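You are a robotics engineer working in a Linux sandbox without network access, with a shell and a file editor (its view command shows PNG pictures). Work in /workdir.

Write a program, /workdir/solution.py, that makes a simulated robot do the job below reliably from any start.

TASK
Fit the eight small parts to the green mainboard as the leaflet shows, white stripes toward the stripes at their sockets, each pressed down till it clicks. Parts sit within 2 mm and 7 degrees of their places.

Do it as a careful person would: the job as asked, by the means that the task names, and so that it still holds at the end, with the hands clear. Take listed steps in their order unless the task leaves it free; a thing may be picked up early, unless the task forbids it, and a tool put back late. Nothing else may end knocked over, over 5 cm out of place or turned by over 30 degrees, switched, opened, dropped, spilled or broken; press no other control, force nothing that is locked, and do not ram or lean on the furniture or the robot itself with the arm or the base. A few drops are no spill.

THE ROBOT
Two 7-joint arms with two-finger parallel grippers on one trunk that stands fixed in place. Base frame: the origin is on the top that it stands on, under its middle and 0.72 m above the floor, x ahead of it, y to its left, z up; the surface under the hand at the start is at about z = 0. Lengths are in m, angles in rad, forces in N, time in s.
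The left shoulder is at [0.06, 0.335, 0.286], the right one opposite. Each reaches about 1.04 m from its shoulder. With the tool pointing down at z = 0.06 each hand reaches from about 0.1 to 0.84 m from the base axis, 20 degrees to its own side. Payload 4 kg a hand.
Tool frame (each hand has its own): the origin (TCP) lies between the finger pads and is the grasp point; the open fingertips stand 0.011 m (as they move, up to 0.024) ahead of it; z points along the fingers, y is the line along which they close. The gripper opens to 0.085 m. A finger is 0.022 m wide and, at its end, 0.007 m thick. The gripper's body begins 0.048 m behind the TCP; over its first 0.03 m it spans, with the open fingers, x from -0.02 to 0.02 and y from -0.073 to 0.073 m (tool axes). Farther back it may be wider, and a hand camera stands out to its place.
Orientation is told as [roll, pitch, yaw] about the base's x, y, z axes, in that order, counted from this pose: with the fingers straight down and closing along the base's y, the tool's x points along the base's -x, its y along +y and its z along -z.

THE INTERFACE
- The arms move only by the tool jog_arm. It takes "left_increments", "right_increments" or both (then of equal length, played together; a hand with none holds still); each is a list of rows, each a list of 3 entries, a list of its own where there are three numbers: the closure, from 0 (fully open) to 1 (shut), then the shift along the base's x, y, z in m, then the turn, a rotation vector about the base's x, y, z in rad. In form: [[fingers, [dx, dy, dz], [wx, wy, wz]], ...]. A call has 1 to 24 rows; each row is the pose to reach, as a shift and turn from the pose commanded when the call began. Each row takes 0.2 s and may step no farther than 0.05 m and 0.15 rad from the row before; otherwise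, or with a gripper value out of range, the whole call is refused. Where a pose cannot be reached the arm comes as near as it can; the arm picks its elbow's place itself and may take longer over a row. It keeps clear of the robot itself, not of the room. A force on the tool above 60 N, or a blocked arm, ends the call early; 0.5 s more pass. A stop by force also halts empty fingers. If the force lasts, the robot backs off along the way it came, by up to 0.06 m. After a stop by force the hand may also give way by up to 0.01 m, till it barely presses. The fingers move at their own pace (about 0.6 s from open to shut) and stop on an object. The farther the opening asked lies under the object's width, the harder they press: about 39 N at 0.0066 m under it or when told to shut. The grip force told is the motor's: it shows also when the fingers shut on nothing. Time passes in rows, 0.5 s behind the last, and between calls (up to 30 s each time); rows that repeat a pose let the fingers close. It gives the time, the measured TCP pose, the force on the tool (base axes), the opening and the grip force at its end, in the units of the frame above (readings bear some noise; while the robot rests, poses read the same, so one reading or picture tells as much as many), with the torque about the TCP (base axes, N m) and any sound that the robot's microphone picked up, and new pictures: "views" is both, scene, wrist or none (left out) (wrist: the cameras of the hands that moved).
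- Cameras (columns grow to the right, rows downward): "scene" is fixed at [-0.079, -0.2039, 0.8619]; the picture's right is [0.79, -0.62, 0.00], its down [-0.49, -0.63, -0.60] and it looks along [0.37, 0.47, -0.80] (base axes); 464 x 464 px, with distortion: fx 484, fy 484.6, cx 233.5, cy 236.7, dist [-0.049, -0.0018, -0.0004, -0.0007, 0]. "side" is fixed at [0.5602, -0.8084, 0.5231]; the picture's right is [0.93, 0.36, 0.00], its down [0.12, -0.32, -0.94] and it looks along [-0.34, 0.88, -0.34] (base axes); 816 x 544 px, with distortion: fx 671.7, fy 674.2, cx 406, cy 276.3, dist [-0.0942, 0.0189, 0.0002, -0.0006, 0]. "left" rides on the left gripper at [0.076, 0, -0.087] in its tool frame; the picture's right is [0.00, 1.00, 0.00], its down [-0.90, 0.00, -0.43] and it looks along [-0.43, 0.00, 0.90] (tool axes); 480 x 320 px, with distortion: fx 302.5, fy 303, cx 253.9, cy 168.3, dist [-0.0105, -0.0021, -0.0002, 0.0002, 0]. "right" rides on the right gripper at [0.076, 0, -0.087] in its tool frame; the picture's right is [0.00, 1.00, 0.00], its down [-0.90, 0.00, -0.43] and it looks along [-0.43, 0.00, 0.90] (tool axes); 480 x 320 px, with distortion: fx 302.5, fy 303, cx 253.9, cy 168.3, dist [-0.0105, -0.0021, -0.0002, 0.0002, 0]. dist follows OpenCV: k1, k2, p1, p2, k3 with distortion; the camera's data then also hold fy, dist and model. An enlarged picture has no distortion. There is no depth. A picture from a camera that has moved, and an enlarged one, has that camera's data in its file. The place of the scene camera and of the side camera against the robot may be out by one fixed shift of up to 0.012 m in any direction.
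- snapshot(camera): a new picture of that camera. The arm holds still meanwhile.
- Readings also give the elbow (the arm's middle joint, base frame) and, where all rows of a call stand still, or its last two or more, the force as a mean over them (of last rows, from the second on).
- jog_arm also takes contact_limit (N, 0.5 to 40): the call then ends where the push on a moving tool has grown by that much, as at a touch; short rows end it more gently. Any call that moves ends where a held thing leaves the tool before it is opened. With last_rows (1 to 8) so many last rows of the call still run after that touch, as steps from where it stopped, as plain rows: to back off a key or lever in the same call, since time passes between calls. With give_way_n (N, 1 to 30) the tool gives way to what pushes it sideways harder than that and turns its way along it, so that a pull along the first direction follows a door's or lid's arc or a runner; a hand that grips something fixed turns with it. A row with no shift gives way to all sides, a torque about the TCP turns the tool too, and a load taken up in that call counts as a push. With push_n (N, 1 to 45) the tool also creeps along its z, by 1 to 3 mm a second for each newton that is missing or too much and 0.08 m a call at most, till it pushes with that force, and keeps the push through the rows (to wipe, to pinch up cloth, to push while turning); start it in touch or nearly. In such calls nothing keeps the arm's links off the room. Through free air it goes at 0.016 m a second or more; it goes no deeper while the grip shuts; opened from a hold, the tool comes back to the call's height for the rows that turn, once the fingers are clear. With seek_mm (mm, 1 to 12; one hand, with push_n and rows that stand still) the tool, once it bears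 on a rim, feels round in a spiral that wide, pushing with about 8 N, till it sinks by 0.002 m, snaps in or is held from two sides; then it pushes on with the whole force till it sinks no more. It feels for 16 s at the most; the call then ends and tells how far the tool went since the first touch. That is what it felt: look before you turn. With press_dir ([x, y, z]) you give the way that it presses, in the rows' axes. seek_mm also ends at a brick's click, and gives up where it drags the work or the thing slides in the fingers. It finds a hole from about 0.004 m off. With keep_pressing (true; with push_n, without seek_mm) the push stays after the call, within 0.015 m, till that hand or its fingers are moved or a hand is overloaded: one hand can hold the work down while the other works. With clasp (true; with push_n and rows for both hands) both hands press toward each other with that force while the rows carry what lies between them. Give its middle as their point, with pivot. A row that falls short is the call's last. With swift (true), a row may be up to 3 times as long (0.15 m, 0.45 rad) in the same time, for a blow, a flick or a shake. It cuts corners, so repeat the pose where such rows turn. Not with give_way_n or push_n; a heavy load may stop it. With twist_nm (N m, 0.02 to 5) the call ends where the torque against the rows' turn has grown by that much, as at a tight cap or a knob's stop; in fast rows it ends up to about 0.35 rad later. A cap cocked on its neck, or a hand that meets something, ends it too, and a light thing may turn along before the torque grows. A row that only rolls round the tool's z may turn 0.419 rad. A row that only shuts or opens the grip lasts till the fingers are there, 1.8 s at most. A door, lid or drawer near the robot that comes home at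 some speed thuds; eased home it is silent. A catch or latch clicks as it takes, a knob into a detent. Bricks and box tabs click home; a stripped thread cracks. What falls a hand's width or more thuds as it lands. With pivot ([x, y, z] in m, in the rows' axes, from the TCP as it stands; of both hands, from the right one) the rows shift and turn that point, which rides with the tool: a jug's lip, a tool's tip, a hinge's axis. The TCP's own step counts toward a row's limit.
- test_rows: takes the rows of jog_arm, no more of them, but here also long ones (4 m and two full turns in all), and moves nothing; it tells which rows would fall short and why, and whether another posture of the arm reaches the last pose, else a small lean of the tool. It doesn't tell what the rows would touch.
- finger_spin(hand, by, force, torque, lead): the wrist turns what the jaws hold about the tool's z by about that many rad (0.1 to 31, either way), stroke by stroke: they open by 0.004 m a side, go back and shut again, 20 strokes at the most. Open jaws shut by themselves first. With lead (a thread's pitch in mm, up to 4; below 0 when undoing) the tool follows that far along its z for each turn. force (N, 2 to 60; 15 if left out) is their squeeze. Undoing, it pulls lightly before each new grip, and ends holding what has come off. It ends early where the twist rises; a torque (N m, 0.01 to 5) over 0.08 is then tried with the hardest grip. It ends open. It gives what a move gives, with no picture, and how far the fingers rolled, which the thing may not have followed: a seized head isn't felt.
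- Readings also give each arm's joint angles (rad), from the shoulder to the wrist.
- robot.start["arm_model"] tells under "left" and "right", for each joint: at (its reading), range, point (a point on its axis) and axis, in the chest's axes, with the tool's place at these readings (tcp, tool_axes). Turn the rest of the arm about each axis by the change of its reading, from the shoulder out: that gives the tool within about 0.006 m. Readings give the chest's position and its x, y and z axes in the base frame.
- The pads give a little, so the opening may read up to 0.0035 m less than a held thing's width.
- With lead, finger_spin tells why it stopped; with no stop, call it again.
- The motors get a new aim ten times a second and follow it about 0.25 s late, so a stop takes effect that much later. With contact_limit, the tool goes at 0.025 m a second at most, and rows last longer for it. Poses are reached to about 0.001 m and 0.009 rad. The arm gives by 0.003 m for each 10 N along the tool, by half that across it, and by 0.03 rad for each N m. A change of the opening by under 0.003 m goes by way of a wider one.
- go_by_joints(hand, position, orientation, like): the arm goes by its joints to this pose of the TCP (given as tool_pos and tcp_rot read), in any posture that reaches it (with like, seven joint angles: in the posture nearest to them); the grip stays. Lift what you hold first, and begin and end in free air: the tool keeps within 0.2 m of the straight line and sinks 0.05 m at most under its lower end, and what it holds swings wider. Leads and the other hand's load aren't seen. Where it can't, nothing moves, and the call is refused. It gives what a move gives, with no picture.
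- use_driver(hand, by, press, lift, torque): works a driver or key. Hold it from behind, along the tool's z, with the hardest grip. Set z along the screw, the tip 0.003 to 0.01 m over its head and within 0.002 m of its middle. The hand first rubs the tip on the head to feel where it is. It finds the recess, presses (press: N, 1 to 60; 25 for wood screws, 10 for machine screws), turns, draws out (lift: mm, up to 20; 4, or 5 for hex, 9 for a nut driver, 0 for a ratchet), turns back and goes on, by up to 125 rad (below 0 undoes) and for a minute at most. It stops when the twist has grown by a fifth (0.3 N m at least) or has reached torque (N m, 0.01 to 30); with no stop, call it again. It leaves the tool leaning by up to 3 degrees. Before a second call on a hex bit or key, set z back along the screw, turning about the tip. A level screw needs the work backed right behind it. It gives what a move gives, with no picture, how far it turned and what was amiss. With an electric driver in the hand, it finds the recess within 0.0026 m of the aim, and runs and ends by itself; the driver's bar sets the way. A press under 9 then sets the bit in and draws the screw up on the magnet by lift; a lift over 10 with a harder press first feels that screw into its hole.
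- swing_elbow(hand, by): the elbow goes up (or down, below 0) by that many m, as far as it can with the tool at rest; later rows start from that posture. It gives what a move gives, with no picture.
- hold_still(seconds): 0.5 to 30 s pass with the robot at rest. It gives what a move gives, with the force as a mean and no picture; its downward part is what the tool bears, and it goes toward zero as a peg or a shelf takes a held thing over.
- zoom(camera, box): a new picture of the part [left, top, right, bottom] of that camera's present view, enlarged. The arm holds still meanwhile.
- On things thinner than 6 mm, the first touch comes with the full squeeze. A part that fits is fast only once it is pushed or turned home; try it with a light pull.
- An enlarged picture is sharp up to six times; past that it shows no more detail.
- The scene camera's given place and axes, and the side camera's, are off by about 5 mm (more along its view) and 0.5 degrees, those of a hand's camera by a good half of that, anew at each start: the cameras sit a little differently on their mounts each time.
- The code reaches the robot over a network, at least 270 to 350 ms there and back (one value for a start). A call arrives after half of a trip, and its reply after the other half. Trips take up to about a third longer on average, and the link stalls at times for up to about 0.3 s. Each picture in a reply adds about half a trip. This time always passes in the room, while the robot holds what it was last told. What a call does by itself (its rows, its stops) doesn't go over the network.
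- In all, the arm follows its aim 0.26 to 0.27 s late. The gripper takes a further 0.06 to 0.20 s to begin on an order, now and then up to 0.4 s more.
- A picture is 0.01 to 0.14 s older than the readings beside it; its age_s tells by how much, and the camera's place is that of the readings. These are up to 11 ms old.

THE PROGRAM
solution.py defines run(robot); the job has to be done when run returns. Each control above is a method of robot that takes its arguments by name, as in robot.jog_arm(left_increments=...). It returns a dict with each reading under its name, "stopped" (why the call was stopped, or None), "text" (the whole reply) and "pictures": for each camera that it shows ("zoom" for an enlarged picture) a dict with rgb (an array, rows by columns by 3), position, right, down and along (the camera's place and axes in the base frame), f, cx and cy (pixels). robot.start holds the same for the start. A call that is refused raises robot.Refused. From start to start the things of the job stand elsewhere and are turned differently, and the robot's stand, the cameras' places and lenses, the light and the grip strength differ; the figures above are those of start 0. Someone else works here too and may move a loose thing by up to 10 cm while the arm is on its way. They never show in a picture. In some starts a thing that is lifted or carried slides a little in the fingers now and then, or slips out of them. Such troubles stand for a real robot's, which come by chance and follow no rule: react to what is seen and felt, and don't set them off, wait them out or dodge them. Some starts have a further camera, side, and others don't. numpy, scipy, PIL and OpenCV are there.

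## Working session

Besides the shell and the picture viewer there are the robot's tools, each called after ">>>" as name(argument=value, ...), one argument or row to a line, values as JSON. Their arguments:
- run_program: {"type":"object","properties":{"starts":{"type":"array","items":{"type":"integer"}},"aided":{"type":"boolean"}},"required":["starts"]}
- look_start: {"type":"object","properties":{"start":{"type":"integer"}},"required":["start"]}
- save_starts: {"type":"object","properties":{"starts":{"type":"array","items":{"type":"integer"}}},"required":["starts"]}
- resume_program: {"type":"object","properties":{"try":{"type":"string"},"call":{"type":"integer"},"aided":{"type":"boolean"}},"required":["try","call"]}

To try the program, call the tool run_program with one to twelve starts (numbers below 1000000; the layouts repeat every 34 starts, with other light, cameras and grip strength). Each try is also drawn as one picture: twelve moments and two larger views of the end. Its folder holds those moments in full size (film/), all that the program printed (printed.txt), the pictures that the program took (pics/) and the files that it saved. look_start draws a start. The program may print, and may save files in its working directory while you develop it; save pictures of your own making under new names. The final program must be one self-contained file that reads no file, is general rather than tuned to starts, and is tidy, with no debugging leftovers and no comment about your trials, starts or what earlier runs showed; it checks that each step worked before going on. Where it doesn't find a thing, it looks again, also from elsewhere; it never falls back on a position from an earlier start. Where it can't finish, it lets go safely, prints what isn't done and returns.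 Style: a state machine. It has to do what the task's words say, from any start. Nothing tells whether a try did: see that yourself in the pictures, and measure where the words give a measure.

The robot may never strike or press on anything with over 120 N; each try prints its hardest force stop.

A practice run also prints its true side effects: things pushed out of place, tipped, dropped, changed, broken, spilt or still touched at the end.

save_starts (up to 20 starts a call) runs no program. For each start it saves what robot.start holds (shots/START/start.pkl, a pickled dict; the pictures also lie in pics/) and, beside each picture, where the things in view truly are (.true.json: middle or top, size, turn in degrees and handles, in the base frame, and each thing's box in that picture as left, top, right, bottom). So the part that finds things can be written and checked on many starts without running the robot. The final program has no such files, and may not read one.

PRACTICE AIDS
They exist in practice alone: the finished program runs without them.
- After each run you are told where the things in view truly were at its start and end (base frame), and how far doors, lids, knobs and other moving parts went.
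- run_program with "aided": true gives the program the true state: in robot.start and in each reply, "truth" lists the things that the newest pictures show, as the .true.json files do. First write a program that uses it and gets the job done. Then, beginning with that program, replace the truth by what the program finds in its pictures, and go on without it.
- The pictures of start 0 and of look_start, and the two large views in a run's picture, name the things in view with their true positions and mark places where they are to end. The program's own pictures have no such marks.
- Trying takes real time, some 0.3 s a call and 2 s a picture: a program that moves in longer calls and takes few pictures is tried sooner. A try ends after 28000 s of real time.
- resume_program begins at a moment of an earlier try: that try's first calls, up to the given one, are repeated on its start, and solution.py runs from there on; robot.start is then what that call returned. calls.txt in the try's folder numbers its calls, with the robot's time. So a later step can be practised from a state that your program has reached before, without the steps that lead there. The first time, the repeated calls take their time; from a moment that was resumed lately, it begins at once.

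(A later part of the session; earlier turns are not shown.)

>>> run_program(
  starts=[1,2,5,16,18,23,28,33],
  aided=true,
)

```text
start 1: the program ran to its end; ended at 662 s after 232 calls; force stops 0; side effects: none; picture: runs/011_start1/film.png
truly, at the start (base frame, m): driver module middle [0.328, 0.413, 0.012], turned -60.0 degrees; driver module middle [0.08, 0.514, 0.012], turned 67.0 degrees; driver module middle [0.422, 0.31, 0.012], turned -46.0 degrees; processor module middle [0.435, 0.368, 0.01], turned 43.0 degrees; plug-in relay middle [0.444, 0.203, 0.017], turned -98.0 degrees; flat fuse middle [0.191, 0.179, 0.002], turned -23.0 degrees; motor connector middle [0.229, 0.213, 0.011], turned 106.0 degrees; power connector middle [0.106, 0.151, 0.011], turned -129.0 degrees; thumb nut middle [0.355, -0.084, 0.022], turned -90.0 degrees; ring roller middle [0.301, -0.072, 0.019], turned -90.0 degrees; thumb nut middle [0.355, -0.136, 0.022], turned -90.0 degrees; ring roller middle [0.263, -0.072, 0.019], turned -90.0 degrees; ring roller middle [0.301, -0.11, 0.019], turned -90.0 degrees; fuse holder middle [0.27, 0.405, 0.007], turned -90.0 degrees; peg holder middle [0.315, -0.11, 0.008], turned -90.0 degrees; ring roller middle [0.263, -0.11, 0.019], turned -90.0 degrees
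truly, at the end (base frame, m): driver module middle [0.331, 0.273, 0.031], turned -90.0 degrees; driver module middle [0.331, 0.235, 0.031], turned -90.0 degrees; driver module middle [0.331, 0.311, 0.031], turned -91.0 degrees; processor module middle [0.282, 0.309, 0.03], turned -90.0 degrees; plug-in relay middle [0.33, 0.195, 0.036], turned -90.0 degrees; flat fuse middle [0.277, 0.272, 0.03], turned -90.0 degrees; motor connector middle [0.275, 0.233, 0.03], turned -90.0 degrees; power connector middle [0.275, 0.195, 0.03], turned -91.0 degrees
 0.64
    spots [0.7s] #63 22
GRASP t561.2 cpu166
LIFT t573.2 cpu166
      truth [('motor con', [0.23, 0.213, 0.087], 105.0, 0)]
    locate_held [0.0s] #64 d [-0.62 -0.24  0.64] rot [-0.003  0.01   0.005] a 0.73 | c [228.9 213.   86.7] .2] yaw 105.2 tilt 0.4 prior c [229.6 212.9  87.3]
CARRY t577.5 cpu166
ALIGN t588.9 cpu166
      truth [('motor con', [0.274, 0.233, 0.045], -90.0, 1)]
    locate_held [0.1s] #65 d [ 0.26 -0.02 -0.35] rot [-0.001 -0.008  0.001] a 0.62 | c [274.  233.1  44.3] .7] yaw -90.3 tilt 0.6 prior c [274.3 233.1  43.9]
INSERT t594.2 cpu166
      t598.1 jog {'push_n': 25, 'seek_mm': 3} err [  0.6   0.6 -10.9] rot 0.008 F [-0.1, 0.4, -0.1] w 0.0205 snap [0.0001, 0.0001, -0.0063] stopped in row 3 (right hand): it sank and bears again, or is held from two sides; the com 
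RELEASE t598.1 cpu166
CHECK t602.3 cpu166
      truth [('motor con', [0.275, 0.233, 0.03], -90.0, 0)]
    seated? #66 [0.4 0.4 0.1] [-0.004  0.003 -0.002] a 0.82
CHOOSE t602.3 cpu166
    plan_transfer [3.3s] power connector right socket 7 cost 0.4 (0, 0, -1) tilt 0/0 tip [ 0.   0.1 12.1] goal [274.5 195.   19.3] yaw -90.2 tilt 0.1
REACH t602.3 cpu170
      truth [('power con', [0.106, 0.151, 0.011], -129.0, 0)]
    locate_part [1.3s] #67 power connector at [105. 150.  11.] [0.0] -> c [105.7 150.4  10.5] 0. ] yaw -129.1 tilt 0.0 a 0.73
    spots [0.7s] #68 13
GRASP t611.2 cpu172
LIFT t623.0 cpu172
      truth [('power con', [0.106, 0.151, 0.088], -130.0, 1)]
    locate_held [0.0s] #69 d [-0.69 -0.19  0.37] rot [-0.001  0.003  0.   ] a 0.64 | c [106.6 150.4  87.4] 8] yaw -129.4 tilt 0.2 prior c [106.2 151.   87.7]
CARRY t627.1 cpu172
ALIGN t631.9 cpu172
      truth [('power con', [0.274, 0.195, 0.044], -91.0, 0)]
    locate_held [0.1s] #70 d [-0.04 -0.03  0.16] rot [ 0.     0.005 -0.001] a 0.68 | c [274.8 194.4  43.2] .7] yaw -90.3 tilt 0.3 prior c [274.8 194.5  43.4]
INSERT t637.1 cpu173
      t641.0 jog {'push_n': 25, 'seek_mm': 3} err [  0.4   0.5 -10.5] rot 0.003 F [0.7, -0.1, 1.4] w 0.0152 snap [-0.0001, -0.0002, -0.0057] stopped in row 3 (right hand): it sank and bears again, or is held from two sides; the com 
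RELEASE t641.0 cpu173
CHECK t645.3 cpu173
      truth [('power con', [0.275, 0.195, 0.03], -91.0, 0)]
    seated? #71 [-0.1  0.6  0.3] [ 0.003  0.003 -0.008] a 0.78
CHOOSE t645.3 cpu173
FINISH t645.3 cpu173
      t662.3 joints {} err [-0.4  0.3  0.2] rot 0.007 F [0.2, -0.5, 0.3] w 0.0848    [ 0.17 -0.    0.19  0.   -0.01  0.    0.01]
All eight parts are fitted.

start 2: the program ran to its end; ended at 1235 s after 432 calls; force stops 0; side effects: none; picture: runs/011_start2/film.png
truly, at the start (base frame, m): driver module middle [0.295, 0.466, 0.012], turned -117.0 degrees; driver module middle [0.366, 0.404, 0.012], turned -8.0 degrees; driver module middle [0.354, 0.315, 0.012], turned 69.0 degrees; processor module middle [0.148, 0.476, 0.01], turned -99.0 degrees; plug-in relay middle [0.307, 0.155, 0.017], turned -119.0 degrees; flat fuse middle [0.127, 0.382, 0.002], turned 47.0 degrees; motor connector middle [0.338, 0.225, 0.011], turned -40.0 degrees; power connector middle [0.068, 0.17, 0.011], turned -32.0 degrees; thumb nut middle [0.305, -0.034, 0.022], turned -90.0 degrees; thumb nut middle [0.305, -0.086, 0.022], turned -90.0 degrees; ring roller middle [0.251, -0.022, 0.019], turned -90.0 degrees; peg holder middle [0.265, -0.06, 0.008], turned -90.0 degrees; ring roller middle [0.213, -0.022, 0.019], turned -90.0 degrees; ring roller middle [0.213, -0.06, 0.019], turned -90.0 degrees; mainboard leaflet middle [0.552, 0.33, 0.133], turned -96.0 degrees; ring roller middle [0.213, -0.098, 0.019], turned -90.0 degrees
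truly, at the end (base frame, m): driver module middle [0.281, 0.361, 0.031], turned -90.0 degrees; driver module middle [0.281, 0.323, 0.031], turned -90.0 degrees; driver module middle [0.281, 0.285, 0.031], turned -90.0 degrees; processor module middle [0.232, 0.359, 0.03], turned -90.0 degrees; plug-in relay middle [0.28, 0.245, 0.036], turned -90.0 degrees; flat fuse middle [0.405, 0.056, 0.002], turned 135.0 degrees; motor connector middle [0.338, 0.225, 0.011], turned -40.0 degrees; power connector middle [0.068, 0.17, 0.011], turned -32.0 degrees
cost 22.9 (0, 270, 1) tilt 3/3 tip [ 0.  -0.9 12.2] goal [397.9  48.1   1.7] yaw 135.0 tilt 87.1
REACH t1125.2 cpu396
      truth [('flat fuse', [0.404, 0.054, 0.002], 134.0, 87)]
    locate_part [0.9s] #112 flat fuse at [405.  55.   2.] [0.0] -> c [404.1  54.1   2.1] 1.7] yaw 134.1 tilt 87.1 a 0.78
    spots [0.8s] #113 3
GRASP t1142.5 cpu398
      t1152.7 jog {'contact_limit': 3} err [ 0.3 -0.3 -0. ] rot 0.003 F [-0.1, -0.4, 1.5] w 0.0284   stopped in row 7 (left hand): the force on the tool changed by as much as was asked; the c 
LIFT t1154.8 cpu398
      truth [('flat fuse', [0.401, 0.051, 0.079], 135.0, 87)]
    locate_held [0.0s] #114 d [ 0.36 -0.14  0.55] rot [ 0.005  0.002 -0.006] a 0.67 | c [402.   50.9  79.2] 7] yaw 134.1 tilt 87.2 prior c [402.1  51.3  79.7]
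CARRY t1159.1 cpu398
SET_DOWN t1160.8 cpu398
      truth [('flat fuse', [0.403, 0.053, 0.079], 136.0, 87)]
    locate_held [0.1s] #115 d [-0.1   0.03  0.22] rot [ 0.004 -0.011 -0.002] a 0.69 | c [403.3  53.1  78.7] 1] yaw 135.0 tilt 86.6 prior c [403.2  52.9  78.9]
      t1168.5 jog {'contact_limit': 2} err [-0.3 -0.   1.6] rot 0.001 F [-1.2, 0.0, 1.0] w 0.0194   stopped in row 11 (left hand): the force on the tool changed by as much as was asked; the  
RELEASE t1168.5 cpu398
CHOOSE t1172.7 cpu398
    plan_transfer [13.8s] flat fuse left socket None cost 22.9 (0, 270, 1) tilt 3/3 tip [ 0.  -0.9 12.2] goal [397.9  48.1   1.7] yaw 135.0 tilt 87.1
REACH t1172.7 cpu412
      truth [('flat fuse', [0.404, 0.054, 0.002], 136.0, 87)]
    locate_part [1.0s] #116 flat fuse at [405.  55.   2.] [0.0] -> c [404.1  54.3   2.1] 1.7] yaw 135.6 tilt 87.1 a 0.76
    spots [0.7s] #117 3
GRASP t1189.4 cpu414
LIFT t1200.2 cpu414
      truth [('flat fuse', [0.403, 0.052, 0.079], 136.0, 86)]
    locate_held [0.1s] #118 d [ 0.12 -0.11 -0.31] rot [ 0.001  0.002 -0.002] a 0.69 | c [403.1  52.3  79.1] 7] yaw 135.7 tilt 87.2 prior c [403.1  52.5  78.8]
CARRY t1204.3 cpu414
SET_DOWN t1206.1 cpu414
      truth [('flat fuse', [0.403, 0.052, 0.08], 135.0, 86)]
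    locate_held [0.0s] #119 d [ 0.17 -0.02 -0.23] rot [ 0.001  0.002 -0.002] a 0.69 | c [402.6  52.5  80.3] 8] yaw 135.3 tilt 87.3 prior c [402.7  52.6  80. ]
      t1213.6 jog {'contact_limit': 2} err [0.3 0.9 2.6] rot 0.005 F [0.0, -0.2, -0.3] w 0.019   stopped in row 11 (left hand): the force on the tool changed by as much as was asked; the  
RELEASE t1213.6 cpu414
CHOOSE t1217.7 cpu414
FINISH t1217.7 cpu414
Not fitted: flat fuse, motor connector, power connector

start 5: the program ran to its end; ended at 698 s after 261 calls; force stops 0; side effects: none; picture: runs/011_start5/film.png
truly, at the start (base frame, m): driver module middle [0.232, 0.23, 0.012], turned 63.0 degrees; driver module middle [0.076, 0.128, 0.012], turned 89.0 degrees; driver module middle [0.171, 0.322, 0.012], turned 74.0 degrees; processor module middle [0.028, 0.186, 0.01], turned -146.0 degrees; plug-in relay middle [0.321, 0.168, 0.017], turned 10.0 degrees; flat fuse middle [0.224, 0.355, 0.002], turned 51.0 degrees; motor connector middle [0.073, -0.059, 0.011], turned 139.0 degrees; power connector middle [0.071, 0.072, 0.011], turned -100.0 degrees; mainboard leaflet middle [0.515, -0.002, 0.133], turned -89.0 degrees; fuse holder middle [0.17, 0.205, 0.007], turned -90.0 degrees
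truly, at the end (base frame, m): driver module middle [0.231, 0.035, 0.031], turned -90.0 degrees; driver module middle [0.231, 0.111, 0.031], turned -90.0 degrees; driver module middle [0.23, 0.073, 0.032], turned -91.0 degrees; processor module middle [0.182, 0.109, 0.03], turned -90.0 degrees; plug-in relay middle [0.23, -0.005, 0.036], turned -90.0 degrees; flat fuse middle [0.177, 0.072, 0.03], turned -90.0 degrees; motor connector middle [0.175, 0.033, 0.03], turned -90.0 degrees; power connector middle [0.175, -0.005, 0.03], turned -90.0 degrees
 [174.6  -4.6  19.4] yaw -90.5 tilt 0.1
REACH t581.3 cpu123
      truth [('power con', [0.071, 0.072, 0.011], -100.0, 0)]
    locate_part [1.1s] #62 power connector at [71. 73. 11.] [0.0] -> c [70.8 71.7 10.5] 0. ] yaw -100.4 tilt 0.0 a 0.68
    spots [0.7s] #63 17
GRASP t604.8 cpu126
LIFT t616.1 cpu126
      truth [('power con', [0.07, 0.07, 0.087], -101.0, 0)]
    locate_held [0.0s] #64 d [-0.24 -0.09  0.4 ] rot [-0.002  0.001  0.004] a 0.45 | c [70.2 70.6 86.7] 2] yaw -100.8 tilt 0.2 prior c [70.4 70.8 87.1]
LIFT: the power connector seems to be the other way round
RECOVER t620.1 cpu126
SET_DOWN t623.1 cpu127
      t630.0 jog {'contact_limit': 2} err [-0.2  0.   1.8] rot 0.004 F [-0.3, -0.7, 0.2] w 0.0128   stopped in row 11 (right hand): the force on the tool changed by as much as was asked; the 
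RELEASE t630.0 cpu127
CHOOSE t634.0 cpu127
    plan_transfer [2.7s] power connector right socket 7 cost 0.2 (0, 0, 1) tilt 0/0 tip [ 0.   0.1 12.1] goal [174.6  -4.6  19.4] yaw -90.5 tilt 0.1
REACH t634.0 cpu129
      truth [('power con', [0.081, 0.156, 0.011], -90.0, 0)]
    locate_part [1.2s] #65 power connector at [ 81. 156.  11.] [0.0] -> c [ 80.8 156.2  10.5] -0. ] yaw -90.7 tilt 0.0 a 0.57
    spots [0.6s] #66 13
GRASP t645.5 cpu132
LIFT t655.8 cpu132
      truth [('power con', [0.083, 0.157, 0.087], -91.0, 0)]
    locate_held [0.1s] #67 d [-0.8  -0.08  0.73] rot [ 0.    -0.033 -0.   ] a 0.52 | c [ 82.2 156.6  86.4] .9] yaw -90.6 tilt 1.8 prior c [ 83.  156.5  87.1]
CARRY t660.0 cpu132
ALIGN t662.9 cpu132
      truth [('power con', [0.175, -0.006, 0.044], -91.0, 1)]
    locate_held [0.1s] #68 d [-0.34 -0.07  0.52] rot [-0.002  0.019  0.002] a 0.53 | c [173.6  -6.   43.1] .6] yaw -90.7 tilt 1.0 prior c [174.   -6.1  43.6]
INSERT t669.1 cpu132
      t673.0 jog {'push_n': 25, 'seek_mm': 3} err [ -1.1   0.  -11.4] rot 0.003 F [0.0, 0.5, 0.8] w 0.0151 snap [-0.0002, 0.0002, -0.0052] stopped in row 3 (right hand): it sank and bears again, or is held from two sides; the com 
RELEASE t673.0 cpu132
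CHECK t677.0 cpu132
      truth [('power con', [0.175, -0.005, 0.03], -90.0, 1)]
    seated? #69 [ 0.2  0.5 -0. ] [ 0.002  0.001 -0.002] a 0.78
CHOOSE t677.0 cpu132
FINISH t677.0 cpu132
      t694.1 joints {} err [-0.2 -0.2 -0.1] rot 0.004 F [0.0, -0.7, -0.5] w 0.0854    [ 0.13 -0.    0.15  0.   -0.01  0.    0.01]
      t697.7 joints {} err [-0.  -0.1  0.3] rot 0.003 F [-0.3, 0.6, 0.2] w 0.0854    [ 0.57 -0.01  0.57  0.01  0.01  0.   -0.  ]
All eight parts are fitted.

start 16: the program ran to its end; ended at 976 s after 290 calls; force stops 0; side effects: none; picture: runs/011_start16/film.png
truly, at the start (base frame, m): driver module middle [0.314, 0.374, 0.012], turned 50.0 degrees; driver module middle [0.297, 0.613, 0.012], turned 16.0 degrees; driver module middle [0.182, 0.579, 0.012], turned 169.0 degrees; processor module middle [0.116, 0.669, 0.01], turned 20.0 degrees; plug-in relay middle [0.348, 0.267, 0.017], turned 141.0 degrees; flat fuse middle [0.067, 0.442, 0.002], turned -25.0 degrees; motor connector middle [0.248, 0.137, 0.011], turned -145.0 degrees; power connector middle [0.306, 0.318, 0.011], turned 71.0 degrees; fuse holder middle [0.17, 0.505, 0.007], turned -90.0 degrees; thumb nut middle [0.255, 0.016, 0.022], turned -90.0 degrees; thumb nut middle [0.255, -0.036, 0.022], turned -90.0 degrees; ring roller middle [0.201, 0.028, 0.019], turned -90.0 degrees; ring roller middle [0.201, -0.01, 0.019], turned -90.0 degrees; reducer leaflet middle [0.529, -0.175, 0.133], turned -90.0 degrees; peg holder middle [0.215, -0.01, 0.008], turned -90.0 degrees; ring roller middle [0.201, -0.048, 0.019], turned -90.0 degrees
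truly, at the end (base frame, m): driver module middle [0.231, 0.335, 0.031], turned -90.0 degrees; driver module middle [0.231, 0.411, 0.031], turned -90.0 degrees; driver module middle [0.231, 0.373, 0.031], turned -90.0 degrees; processor module middle [0.182, 0.409, 0.03], turned -89.0 degrees; plug-in relay middle [0.23, 0.294, 0.037], turned -90.0 degrees; flat fuse middle [0.177, 0.372, 0.029], turned -90.0 degrees; motor connector middle [0.175, 0.333, 0.03], turned -90.0 degrees; power connector middle [0.175, 0.295, 0.03], turned -90.0 degrees
0 a 0.61
    spots [0.8s] #79 11
GRASP t857.3 cpu355
LIFT t868.4 cpu355
      truth [('motor con', [0.251, 0.132, 0.087], -145.0, 1)]
    locate_held [0.1s] #80 d [-1.17  0.08  0.9 ] rot [-0.003 -0.03   0.003] a 0.59 | c [250.6 133.1  86.6]  ] yaw -145.5 tilt 1.8 prior c [251.4 132.1  87.2]
CARRY t872.8 cpu355
ALIGN t878.7 cpu355
      truth [('motor con', [0.177, 0.333, 0.044], -90.0, 1)]
    locate_held [0.1s] #81 d [-0.26 -0.21  0.27] rot [-0.002  0.018  0.001] a 0.47 | c [174.9 333.1  43. ] .5] yaw -90.5 tilt 0.9 prior c [175.2 332.9  43.2]
INSERT t885.2 cpu356
      t894.0 jog {'push_n': 25, 'seek_mm': 3} err [ -1.3  -0.4 -10.5] rot 0.031 F [0.0, 0.5, 0.9] w 0.0202 snap [-0.0009, -0.0016, -0.0056] stopped in row 3 (right hand): it sank and bears again, or is held from two sides; the com 
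RELEASE t894.0 cpu356
CHECK t898.3 cpu356
      truth [('motor con', [0.175, 0.333, 0.03], -90.0, 2)]
    seated? #82 [ 0.  -0.3  0.7] [ 0.007  0.002 -0.   ] a 0.70
CHOOSE t898.3 cpu356
    plan_transfer [3.0s] power connector right socket 7 cost 0.9 (0, 350, 1) tilt 10/10 tip [ 0.   3.2 10. ] goal [174.7 294.8  18.8] yaw -90.1 tilt 0.2
REACH t898.3 cpu359
      truth [('power con', [0.306, 0.318, 0.011], 71.0, 0)]
    locate_part [1.3s] #83 power connector at [307. 317.  11.] [0.0] -> c [306.4 317.5  10.5]   0. ] yaw 70.4 tilt 0.0 a 0.60
    spots [0.7s] #84 13
GRASP t911.0 cpu361
LIFT t921.8 cpu361
      truth [('power con', [0.3, 0.319, 0.088], 70.0, 0)]
    locate_held [0.1s] #85 d [-0.88  0.01  0.83] rot [-0.001 -0.019 -0.001] a 0.48 | c [300.8 318.9  87.2] 6.6] yaw 70.3 tilt 0.9 prior c [299.9 319.3  87.8]
CARRY t926.0 cpu361
ALIGN t935.7 cpu361
      truth [('power con', [0.176, 0.294, 0.044], -90.0, 1)]
    locate_held [0.1s] #86 d [-0.4   0.04  0.57] rot [-0.     0.018 -0.001] a 0.50 | c [173.6 294.8  43.5] . ] yaw -90.0 tilt 1.1 prior c [174.1 294.8  44. ]
INSERT t941.2 cpu361
      t945.3 jog {'push_n': 25, 'seek_mm': 3} err [ -0.5   0.4 -10.6] rot 0.028 F [-1.1, -0.2, 0.8] w 0.0155 snap [0.0008, 0.0, -0.0057] stopped in row 3 (right hand): it sank and bears again, or is held from two sides; the com 
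RELEASE t945.3 cpu361
CHECK t949.5 cpu361
      truth [('power con', [0.175, 0.295, 0.03], -90.0, 1)]
    seated? #87 [-0.4 -0.1  0.4] [0.    0.001 0.002] a 0.65
CHOOSE t949.5 cpu362
FINISH t949.5 cpu362
      t975.3 joints {} err [-0.   0.3  0.7] rot 0.004 F [-0.1, -0.1, -0.2] w 0.0852    [ 0.3  -0.01  0.3   0.    0.    0.    0.  ]
All eight parts are fitted.

start 18: the program ran to its end; ended at 895 s after 299 calls; force stops 0; side effects: none; picture: runs/011_start18/film.png
truly, at the start (base frame, m): driver module middle [0.178, 0.25, 0.012], turned -86.0 degrees; driver module middle [0.418, 0.126, 0.012], turned -116.0 degrees; driver module middle [0.123, 0.249, 0.012], turned 34.0 degrees; processor module middle [0.367, 0.431, 0.01], turned 74.0 degrees; plug-in relay middle [0.242, -0.041, 0.017], turned 151.0 degrees; flat fuse middle [0.101, 0.083, 0.002], turned -153.0 degrees; motor connector middle [0.38, 0.274, 0.011], turned 41.0 degrees; power connector middle [0.076, -0.011, 0.011], turned -22.0 degrees; thumb nut middle [0.305, -0.134, 0.022], turned -90.0 degrees; ring roller middle [0.251, -0.122, 0.019], turned -90.0 degrees; thumb nut middle [0.305, -0.186, 0.022], turned -90.0 degrees; ring roller middle [0.213, -0.122, 0.019], turned -90.0 degrees; ring roller middle [0.251, -0.16, 0.019], turned -90.0 degrees; peg holder middle [0.265, -0.16, 0.008], turned -90.0 degrees; mainboard leaflet middle [0.559, 0.254, 0.133], turned -87.0 degrees; ring roller middle [0.213, -0.16, 0.019], turned -90.0 degrees
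truly, at the end (base frame, m): driver module middle [0.281, 0.223, 0.031], turned -91.0 degrees; driver module middle [0.281, 0.185, 0.031], turned -90.0 degrees; driver module middle [0.281, 0.261, 0.031], turned -90.0 degrees; processor module middle [0.232, 0.258, 0.031], turned -90.0 degrees; plug-in relay middle [0.28, 0.145, 0.036], turned -90.0 degrees; flat fuse middle [0.227, 0.222, 0.029], turned -90.0 degrees; motor connector middle [0.225, 0.183, 0.03], turned -90.0 degrees; power connector middle [0.225, 0.144, 0.03], turned -90.0 degrees
 tilt 0.0 a 0.55
    spots [0.6s] #84 20
GRASP t772.4 cpu252
LIFT t782.6 cpu252
      truth [('motor con', [0.38, 0.275, 0.087], 41.0, 0)]
    locate_held [0.1s] #85 d [-0.79  0.29  1.  ] rot [ 0.001 -0.027  0.001] a 0.49 | c [380.9 274.1  86.4] 5.9] yaw 40.1 tilt 1.5 prior c [380.2 274.5  87.4]
CARRY t786.9 cpu253
ALIGN t796.0 cpu253
      truth [('motor con', [0.226, 0.184, 0.043], -90.0, 1)]
    locate_held [0.0s] #86 d [-0.31 -0.06  0.49] rot [-0.     0.027  0.   ] a 0.42 | c [224.7 183.4  41.9] .4] yaw -90.0 tilt 1.5 prior c [225.  183.4  42.4]
INSERT t803.3 cpu253
      t807.5 jog {'push_n': 25, 'seek_mm': 3} err [ -0.9   0.1 -11.7] rot 0.006 F [-0.1, -0.1, 0.9] w 0.0205 snap [-0.0005, 0.0001, -0.0055] stopped in row 3 (right hand): it sank and bears again, or is held from two sides; the com 
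RELEASE t807.5 cpu253
CHECK t811.6 cpu253
      truth [('motor con', [0.225, 0.183, 0.03], -90.0, 1)]
    seated? #87 [ 0.4  0.5 -0.4] [ 0.002  0.002 -0.002] a 0.62
CHOOSE t811.6 cpu253
    plan_transfer [2.1s] power connector left socket 7 cost 2.7 (1, 40, -1) tilt 40/40 tip [-5.2 -0.  16.9] goal [224.8 145.2  19. ] yaw -90.0 tilt 0.2
REACH t811.6 cpu255
      t829.1 joints {} err [-0.1  0.6 -0.3] rot 0.005 F [0.2, 0.9, -0.3] w 0.0241    [ 0.32 -0.01  0.32  0.01 -0.    0.    0.01]
      truth [('power con', [0.076, -0.011, 0.011], -22.0, 0)]
    locate_part [1.1s] #88 power connector at [ 74. -12.  11.] [0.0] -> c [ 75.8 -11.3  10.5] -0. ] yaw -21.3 tilt 0.0 a 0.52
    spots [0.6s] #89 23
GRASP t839.8 cpu257
LIFT t851.1 cpu257
      truth [('power con', [0.1, -0.021, 0.078], -22.0, 1)]
    locate_held [1.1s] #90 d [-0.24  0.03 -0.35] rot [-0.003  0.     0.003] a 0.33 | c [100.7 -21.3  77.9] .4] yaw -21.2 tilt 0.3 prior c [100.6 -21.3  77.5]
CARRY t855.3 cpu259
ALIGN t860.1 cpu259
      truth [('motor con', [0.225, 0.183, 0.03], -90.0, 1)]
    locate_held [0.1s] #91 d [-0.48  0.1   0.8 ] rot [ 0.002  0.012 -0.002] a 0.59 | c [224.5 146.6  43.5] . ] yaw -90.0 tilt 0.8 prior c [224.6 145.7  43.8]
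INSERT t865.4 cpu259
      t869.5 jog {'push_n': 25, 'seek_mm': 3} err [-0.2 -0.9 -9.9] rot 0.044 F [-0.1, 0.1, 0.6] w 0.0127 snap [0.0, -0.0008, -0.0059] stopped in row 3 (left hand): it sank and bears again, or is held from two sides; the comm 
RELEASE t869.5 cpu259
CHECK t873.6 cpu259
      truth [('power con', [0.225, 0.144, 0.03], -90.0, 2)]
    seated? #92 [0.3 0.4 0.6] [0.004 0.008 0.001] a 0.74
CHOOSE t873.6 cpu259
FINISH t873.6 cpu259
All eight parts are fitted.

start 23: the program ran to its end; ended at 1059 s after 324 calls; force stops 0; side effects: none; picture: runs/011_start23/film.png
truly, at the start (base frame, m): driver module middle [0.358, 0.37, 0.012], turned -61.0 degrees; driver module middle [0.179, 0.57, 0.012], turned 1.0 degrees; driver module middle [0.173, 0.639, 0.012], turned -76.0 degrees; processor module middle [0.303, 0.517, 0.01], turned 80.0 degrees; plug-in relay middle [0.188, 0.126, 0.017], turned 178.0 degrees; flat fuse middle [0.174, 0.703, 0.002], turned -92.0 degrees; motor connector middle [0.23, 0.209, 0.011], turned 149.0 degrees; power connector middle [0.037, 0.404, 0.011], turned -119.0 degrees; thumb nut middle [0.255, 0.016, 0.022], turned -90.0 degrees; thumb nut middle [0.255, -0.036, 0.022], turned -90.0 degrees; reducer leaflet middle [0.529, -0.175, 0.133], turned -90.0 degrees; ring roller middle [0.201, 0.028, 0.019], turned -90.0 degrees; ring roller middle [0.201, -0.01, 0.019], turned -90.0 degrees; ring roller middle [0.201, -0.048, 0.019], turned -90.0 degrees; peg holder middle [0.215, -0.01, 0.008], turned -90.0 degrees; ring roller middle [0.163, 0.028, 0.019], turned -90.0 degrees
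truly, at the end (base frame, m): driver module middle [0.231, 0.335, 0.031], turned -90.0 degrees; driver module middle [0.231, 0.373, 0.031], turned -90.0 degrees; driver module middle [0.231, 0.411, 0.031], turned -90.0 degrees; processor module middle [0.182, 0.409, 0.03], turned -90.0 degrees; plug-in relay middle [0.23, 0.295, 0.036], turned -90.0 degrees; flat fuse middle [0.177, 0.372, 0.029], turned -90.0 degrees; motor connector middle [0.175, 0.333, 0.03], turned -90.0 degrees; power connector middle [0.175, 0.295, 0.03], turned -92.0 degrees
ts [0.6s] #91 12
GRASP t931.9 cpu280
LIFT t942.9 cpu280
      truth [('motor con', [0.226, 0.202, 0.086], 148.0, 0)]
    locate_held [0.1s] #92 d [-0.3   0.05  0.27] rot [ 0.003  0.006 -0.001] a 0.45 | c [226.3 202.9  86.1] .6] yaw 148.3 tilt 0.3 prior c [226.1 202.5  86.3]
CARRY t947.2 cpu281
ALIGN t962.9 cpu281
      truth [('motor con', [0.176, 0.333, 0.044], -90.0, 0)]
    locate_held [0.0s] #93 d [-1.08 -0.18  0.87] rot [-0.001 -0.019 -0.002] a 0.47 | c [174.1 333.1  43.2] .7] yaw -89.9 tilt 1.1 prior c [175.3 332.9  43.9]
INSERT t968.2 cpu281
      t974.0 jog {'push_n': 25, 'seek_mm': 3} err [ -1.3   0.4 -11.3] rot 0.026 F [0.2, 0.6, 1.2] w 0.0206 snap [-0.0013, -0.0001, -0.007] stopped in row 3 (right hand): it sank and bears again, or is held from two sides; the com 
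RELEASE t974.0 cpu281
CHECK t978.1 cpu281
      truth [('motor con', [0.175, 0.333, 0.03], -90.0, 1)]
    seated? #94 [-0.3 -0.1  0.1] [ 0.004  0.    -0.001] a 0.73
CHOOSE t978.1 cpu281
    plan_transfer [2.4s] power connector left socket 7 cost 4.6 (1, 300, -1) tilt 60/60 tip [ 1.8 -0.  19.4] goal [175.4 294.9  19.5] yaw -90.1 tilt 0.1
REACH t978.1 cpu284
      t1005.8 joints {} err [ 0.2  0.5 -0.3] rot 0.006 F [-0.2, 0.7, 0.6] w 0.024    [ 0.37 -0.02  0.36  0.02  0.01 -0.01 -0.  ]
      truth [('power con', [0.037, 0.404, 0.011], -119.0, 0)]
    locate_part [1.0s] #95 power connector at [ 35. 404.  11.] [0.0] -> c [ 37.1 404.4  10.5] 0. ] yaw -119.3 tilt 0.0 a 0.62
    spots [0.8s] #96 4
GRASP t1014.0 cpu295
LIFT t1025.0 cpu295
      truth [('power con', [0.052, 0.435, 0.069], -119.0, 0)]
    locate_held [0.1s] #97 d [-0.06 -0.18  0.27] rot [-0.    -0.007 -0.004] a 0.54 | c [ 52.5 435.3  68. ] 4] yaw -119.1 tilt 0.9 prior c [ 52.4 435.6  68.2]
CARRY t1029.0 cpu295
ALIGN t1033.3 cpu295
      truth [('power con', [0.175, 0.294, 0.045], -90.0, 1)]
    locate_held [0.1s] #98 d [-0.3   0.03  0.2 ] rot [ 0.    -0.008 -0.001] a 0.49 | c [175.7 294.3  43.6] .1] yaw -90.0 tilt 0.3 prior c [175.7 294.4  44. ]
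INSERT t1039.1 cpu295
      t1043.8 jog {'push_n': 25, 'seek_mm': 3} err [ -1.2   0.2 -12.1] rot 0.045 F [-0.5, -0.4, 1.6] w 0.0132 snap [0.0003, 0.0011, -0.006] stopped in row 3 (left hand): it sank and bears again, or is held from two sides; the comm 
RELEASE t1043.8 cpu295
CHECK t1047.6 cpu295
      truth [('power con', [0.175, 0.295, 0.03], -92.0, 3)]
    seated? #99 [-0.6 -0.3 -0.3] [ 0.006 -0.004 -0.014] a 0.72
CHOOSE t1047.6 cpu296
FINISH t1047.6 cpu296
All eight parts are fitted.

start 28: the program ran to its end; ended at 1268 s after 316 calls; force stops 0; side effects: none; picture: runs/011_start28/film.png
truly, at the start (base frame, m): driver module middle [0.349, 0.449, 0.012], turned 141.0 degrees; driver module middle [0.277, 0.378, 0.012], turned -31.0 degrees; driver module middle [0.389, 0.193, 0.012], turned -61.0 degrees; processor module middle [0.351, 0.372, 0.01], turned 19.0 degrees; plug-in relay middle [0.139, 0.002, 0.017], turned 17.0 degrees; flat fuse middle [0.334, 0.244, 0.002], turned 153.0 degrees; motor connector middle [0.209, 0.062, 0.011], turned 101.0 degrees; power connector middle [0.14, 0.184, 0.011], turned -51.0 degrees; thumb nut middle [0.305, -0.134, 0.022], turned -90.0 degrees; ring roller middle [0.251, -0.122, 0.019], turned -90.0 degrees; thumb nut middle [0.305, -0.186, 0.022], turned -90.0 degrees; ring roller middle [0.251, -0.16, 0.019], turned -90.0 degrees; ring roller middle [0.213, -0.122, 0.019], turned -90.0 degrees; mainboard leaflet middle [0.541, 0.239, 0.133], turned -91.0 degrees; peg holder middle [0.265, -0.16, 0.008], turned -90.0 degrees; ring roller middle [0.213, -0.16, 0.019], turned -90.0 degrees
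truly, at the end (base frame, m): driver module middle [0.281, 0.185, 0.031], turned -90.0 degrees; driver module middle [0.281, 0.261, 0.031], turned -90.0 degrees; driver module middle [0.281, 0.223, 0.031], turned -90.0 degrees; processor module middle [0.232, 0.259, 0.03], turned -90.0 degrees; plug-in relay middle [0.28, 0.145, 0.036], turned -90.0 degrees; flat fuse middle [0.17, 0.276, 0.002], turned 120.0 degrees; motor connector middle [0.209, 0.062, 0.011], turned 101.0 degrees; power connector middle [0.14, 0.184, 0.011], turned -51.0 degrees
ntact_limit': 2} err [0.  0.4 2.8] rot 0.004 F [0.6, -0.5, 0.9] w 0.0188   stopped in row 11 (right hand): the force on the tool changed by as much as was asked; the 
RELEASE t1162.7 cpu640
CHOOSE t1166.8 cpu640
    plan_transfer [0.5s] flat fuse right socket 5 cost 4.0 (0, 330, 1) tilt 57/30 tip [0.  7.2 9.1] goal [227.1 222.   19.7] yaw -90.5 tilt 0.2
REACH t1166.8 cpu641
      truth [('flat fuse', [0.129, 0.107, 0.002], 45.0, 87)]
    locate_part [1.2s] #117 flat fuse at [129. 106.   2.] [0.0] -> c [129.  106.    2.1]  1.7] yaw 44.9 tilt 87.1 a 0.74
    spots [0.7s] #118 22
GRASP t1177.8 cpu643
      t1189.8 jog {'contact_limit': 3} err [0.4 0.1 1.3] rot 0.003 F [-1.1, 0.4, 0.3] w 0.0278   stopped in row 7 (right hand): the force on the tool changed by as much as was asked; the  
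LIFT t1191.4 cpu644
      truth [('flat fuse', [0.151, 0.083, 0.06], 46.0, 86)]
    locate_held [0.0s] #119 d [ 0.25 -0.13  0.17] rot [ 0.003 -0.002 -0.005] a 0.65 | c [151.1  82.7  60.2] .7] yaw 45.1 tilt 86.9 prior c [151.4  82.6  60.1]
CARRY t1195.3 cpu644
      t1205.0 joints {} err [-7.9 -8.7 -5.1] rot 0.191 F [-1.0, 1.0, 0.7] w 0.0   stopped (right hand): the held thing left the tool; the commanded pose is now the measured [ 0.02 -0.03  0.04  0.08 -0.02  0.05 -0.16]
CARRY: a move was stopped: stopped (right hand): the held thing left the tool; the commanded pose is now the measured one
RECOVER t1205.0 cpu644
CHOOSE t1206.6 cpu644
SURVEY t1206.6 cpu644
    spots [0.8s] #120 18
      truth [('flat fuse', [0.17, 0.276, 0.002], 120.0, 87)]
    locate_part [1.0s] #121 flat fuse at [174. 273.  11.] [0.0] -> c [170.6 276.1   2.1] 1.7] yaw 119.7 tilt 87.1 a 0.69
CHOOSE t1216.9 cpu646
    plan_transfer [6.0s] flat fuse right socket None cost 8.2 (0, 280, -1) tilt 7/7 tip [0.  0.2 4.3] goal [122.5 112.6   1.7] yaw 44.5 tilt 87.0
REACH t1216.9 cpu652
      truth [('flat fuse', [0.17, 0.276, 0.002], 120.0, 87)]
    locate_part [1.3s] #122 flat fuse at [171. 276.   2.] [0.0] -> c [169.6 275.6   2.1] 1.7] yaw 119.9 tilt 87.1 a 0.71
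    spots [0.6s] #123 16
      truth [('processor', [0.232, 0.259, 0.03], -90.0, 0)]
    locate_part [8.6s] #124 fuse holder at [230. 283.  12.] [0.018000000000000002, 0.026] -> c [216.3 293.3  31.6]  25.1] yaw 89.8 tilt 1.7 a 0.41
CHOOSE t1239.8 cpu663
FINISH t1239.8 cpu663
      t1267.8 joints {} err [ 0.1 -0.   0.2] rot 0.004 F [-0.7, 0.5, 0.8] w 0.0272    [ 0.25 -0.01  0.24  0.01  0.    0.    0.  ]
Not fitted: flat fuse, motor connector, power connector

start 33: the program ran to its end; ended at 755 s after 243 calls; force stops 0; side effects: none; picture: runs/011_start33/film.png
truly, at the start (base frame, m): driver module middle [0.06, 0.751, 0.012], turned -82.0 degrees; driver module middle [0.312, 0.731, 0.012], turned -1.0 degrees; driver module middle [0.05, 0.67, 0.012], turned 130.0 degrees; processor module middle [0.323, 0.541, 0.01], turned 52.0 degrees; plug-in relay middle [0.262, 0.407, 0.017], turned 133.0 degrees; flat fuse middle [0.235, 0.702, 0.002], turned -126.0 degrees; motor connector middle [0.178, 0.29, 0.011], turned -87.0 degrees; power connector middle [0.084, 0.557, 0.011], turned 132.0 degrees; reducer leaflet middle [0.529, 0.025, 0.133], turned -90.0 degrees; thumb nut middle [0.255, 0.164, 0.022], turned -90.0 degrees; fuse holder middle [0.17, 0.705, 0.007], turned -90.0 degrees; lobed disc middle [0.247, -0.113, 0.022], turned -75.0 degrees; thumb nut middle [0.255, 0.216, 0.022], turned -90.0 degrees; ring roller middle [0.201, 0.152, 0.019], turned -90.0 degrees; disc holder middle [0.215, -0.115, 0.011], turned -90.0 degrees; ring roller middle [0.201, 0.19, 0.019], turned -90.0 degrees
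truly, at the end (base frame, m): driver module middle [0.231, 0.611, 0.031], turned -90.0 degrees; driver module middle [0.231, 0.573, 0.031], turned -90.0 degrees; driver module middle [0.231, 0.535, 0.031], turned -90.0 degrees; processor module middle [0.182, 0.609, 0.03], turned -90.0 degrees; plug-in relay middle [0.23, 0.495, 0.036], turned -90.0 degrees; flat fuse middle [0.177, 0.572, 0.03], turned -90.0 degrees; motor connector middle [0.175, 0.533, 0.03], turned -90.0 degrees; power connector middle [0.175, 0.495, 0.03], turned -90.0 degrees
 5.6] goal [ 79.7 779.5  -0. ] yaw 135.2 tilt 0.1
REACH t621.3 cpu273
      truth [('power con', [0.084, 0.557, 0.011], 132.0, 0)]
    locate_part [1.5s] #67 power connector at [ 84. 557.  11.] [0.0] -> c [ 84.  556.7  10.5] -0. ] yaw 132.5 tilt 0.0 a 0.69
    spots [0.7s] #68 11
GRASP t654.2 cpu276
LIFT t665.9 cpu276
      truth [('power con', [0.094, 0.566, 0.087], 132.0, 0)]
    locate_held [0.0s] #69 d [-0.12  0.21 -0.  ] rot [ 0.001  0.018 -0.001] a 0.61 | c [ 94.  565.9  87.3] .8] yaw 132.9 tilt 1.3 prior c [ 93.9 566.1  87.3]
CARRY t670.1 cpu276
SET_DOWN t673.8 cpu276
      truth [('power con', [0.09, 0.79, 0.085], 135.0, 1)]
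    locate_held [0.0s] #70 d [-0.38  0.18  0.42] rot [ 0.001 -0.003 -0.001] a 0.61 | c [ 89.5 789.1  84.2] .7] yaw 135.0 tilt 0.0 prior c [ 89.7 789.6  84.5]
      t680.9 jog {'contact_limit': 2} err [-0.3  0.4  1.9] rot 0.004 F [0.4, 0.4, 0.1] w 0.015   stopped in row 11 (left hand): the force on the tool changed by as much as was asked; the  
RELEASE t680.9 cpu276
      t684.9 jog {} err [ 1.7  1.6 -1.1] rot 0.002 F [0.2, -0.7, -0.1] w 0.019    
CHOOSE t684.9 cpu276
    plan_transfer [3.1s] power connector left socket 7 cost 1.5 (1, 330, 1) tilt 30/30 tip [ 4.6 -0.  14.8] goal [175.5 494.8  18.9] yaw -89.8 tilt 0.1
REACH t684.9 cpu279
      truth [('power con', [0.079, 0.781, 0.011], 135.0, 0)]
    locate_part [1.2s] #71 power connector at [ 80. 780.  11.] [0.0] -> c [ 79.7 780.5  10.5] -0. ] yaw 134.9 tilt 0.0 a 0.68
    spots [0.7s] #72 12
GRASP t693.0 cpu281
LIFT t704.3 cpu281
      truth [('power con', [0.092, 0.767, 0.084], 135.0, 0)]
    locate_held [0.0s] #73 d [-0.71 -0.02  0.74] rot [ 0.006  0.003 -0.007] a 0.55 | c [ 91.7 767.1  84.2] .7] yaw 134.8 tilt 0.6 prior c [ 92.4 766.3  84.5]
CARRY t708.3 cpu282
ALIGN t713.7 cpu282
      truth [('power con', [0.177, 0.495, 0.043], -90.0, 0)]
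    locate_held [0.0s] #74 d [ 0.02 -0.1   0.01] rot [ 0.001  0.002 -0.   ] a 0.54 | c [176.8 494.7  43.1] .6] yaw -90.0 tilt 0.3 prior c [176.9 494.7  43.1]
INSERT t720.8 cpu282
      t724.7 jog {'push_n': 25, 'seek_mm': 3} err [  0.2  -0.1 -10.5] rot 0.025 F [0.1, 0.2, 2.4] w 0.0129 snap [0.0003, 0.0008, -0.0054] stopped in row 3 (left hand): it sank and bears again, or is held from two sides; the comm 
RELEASE t724.7 cpu282
CHECK t728.8 cpu282
      truth [('power con', [0.175, 0.495, 0.03], -90.0, 1)]
    seated? #75 [-0.3 -0.7 -0. ] [ 0.001 -0.002 -0.   ] a 0.71
CHOOSE t728.8 cpu282
FINISH t728.8 cpu282
All eight parts are fitted.
```

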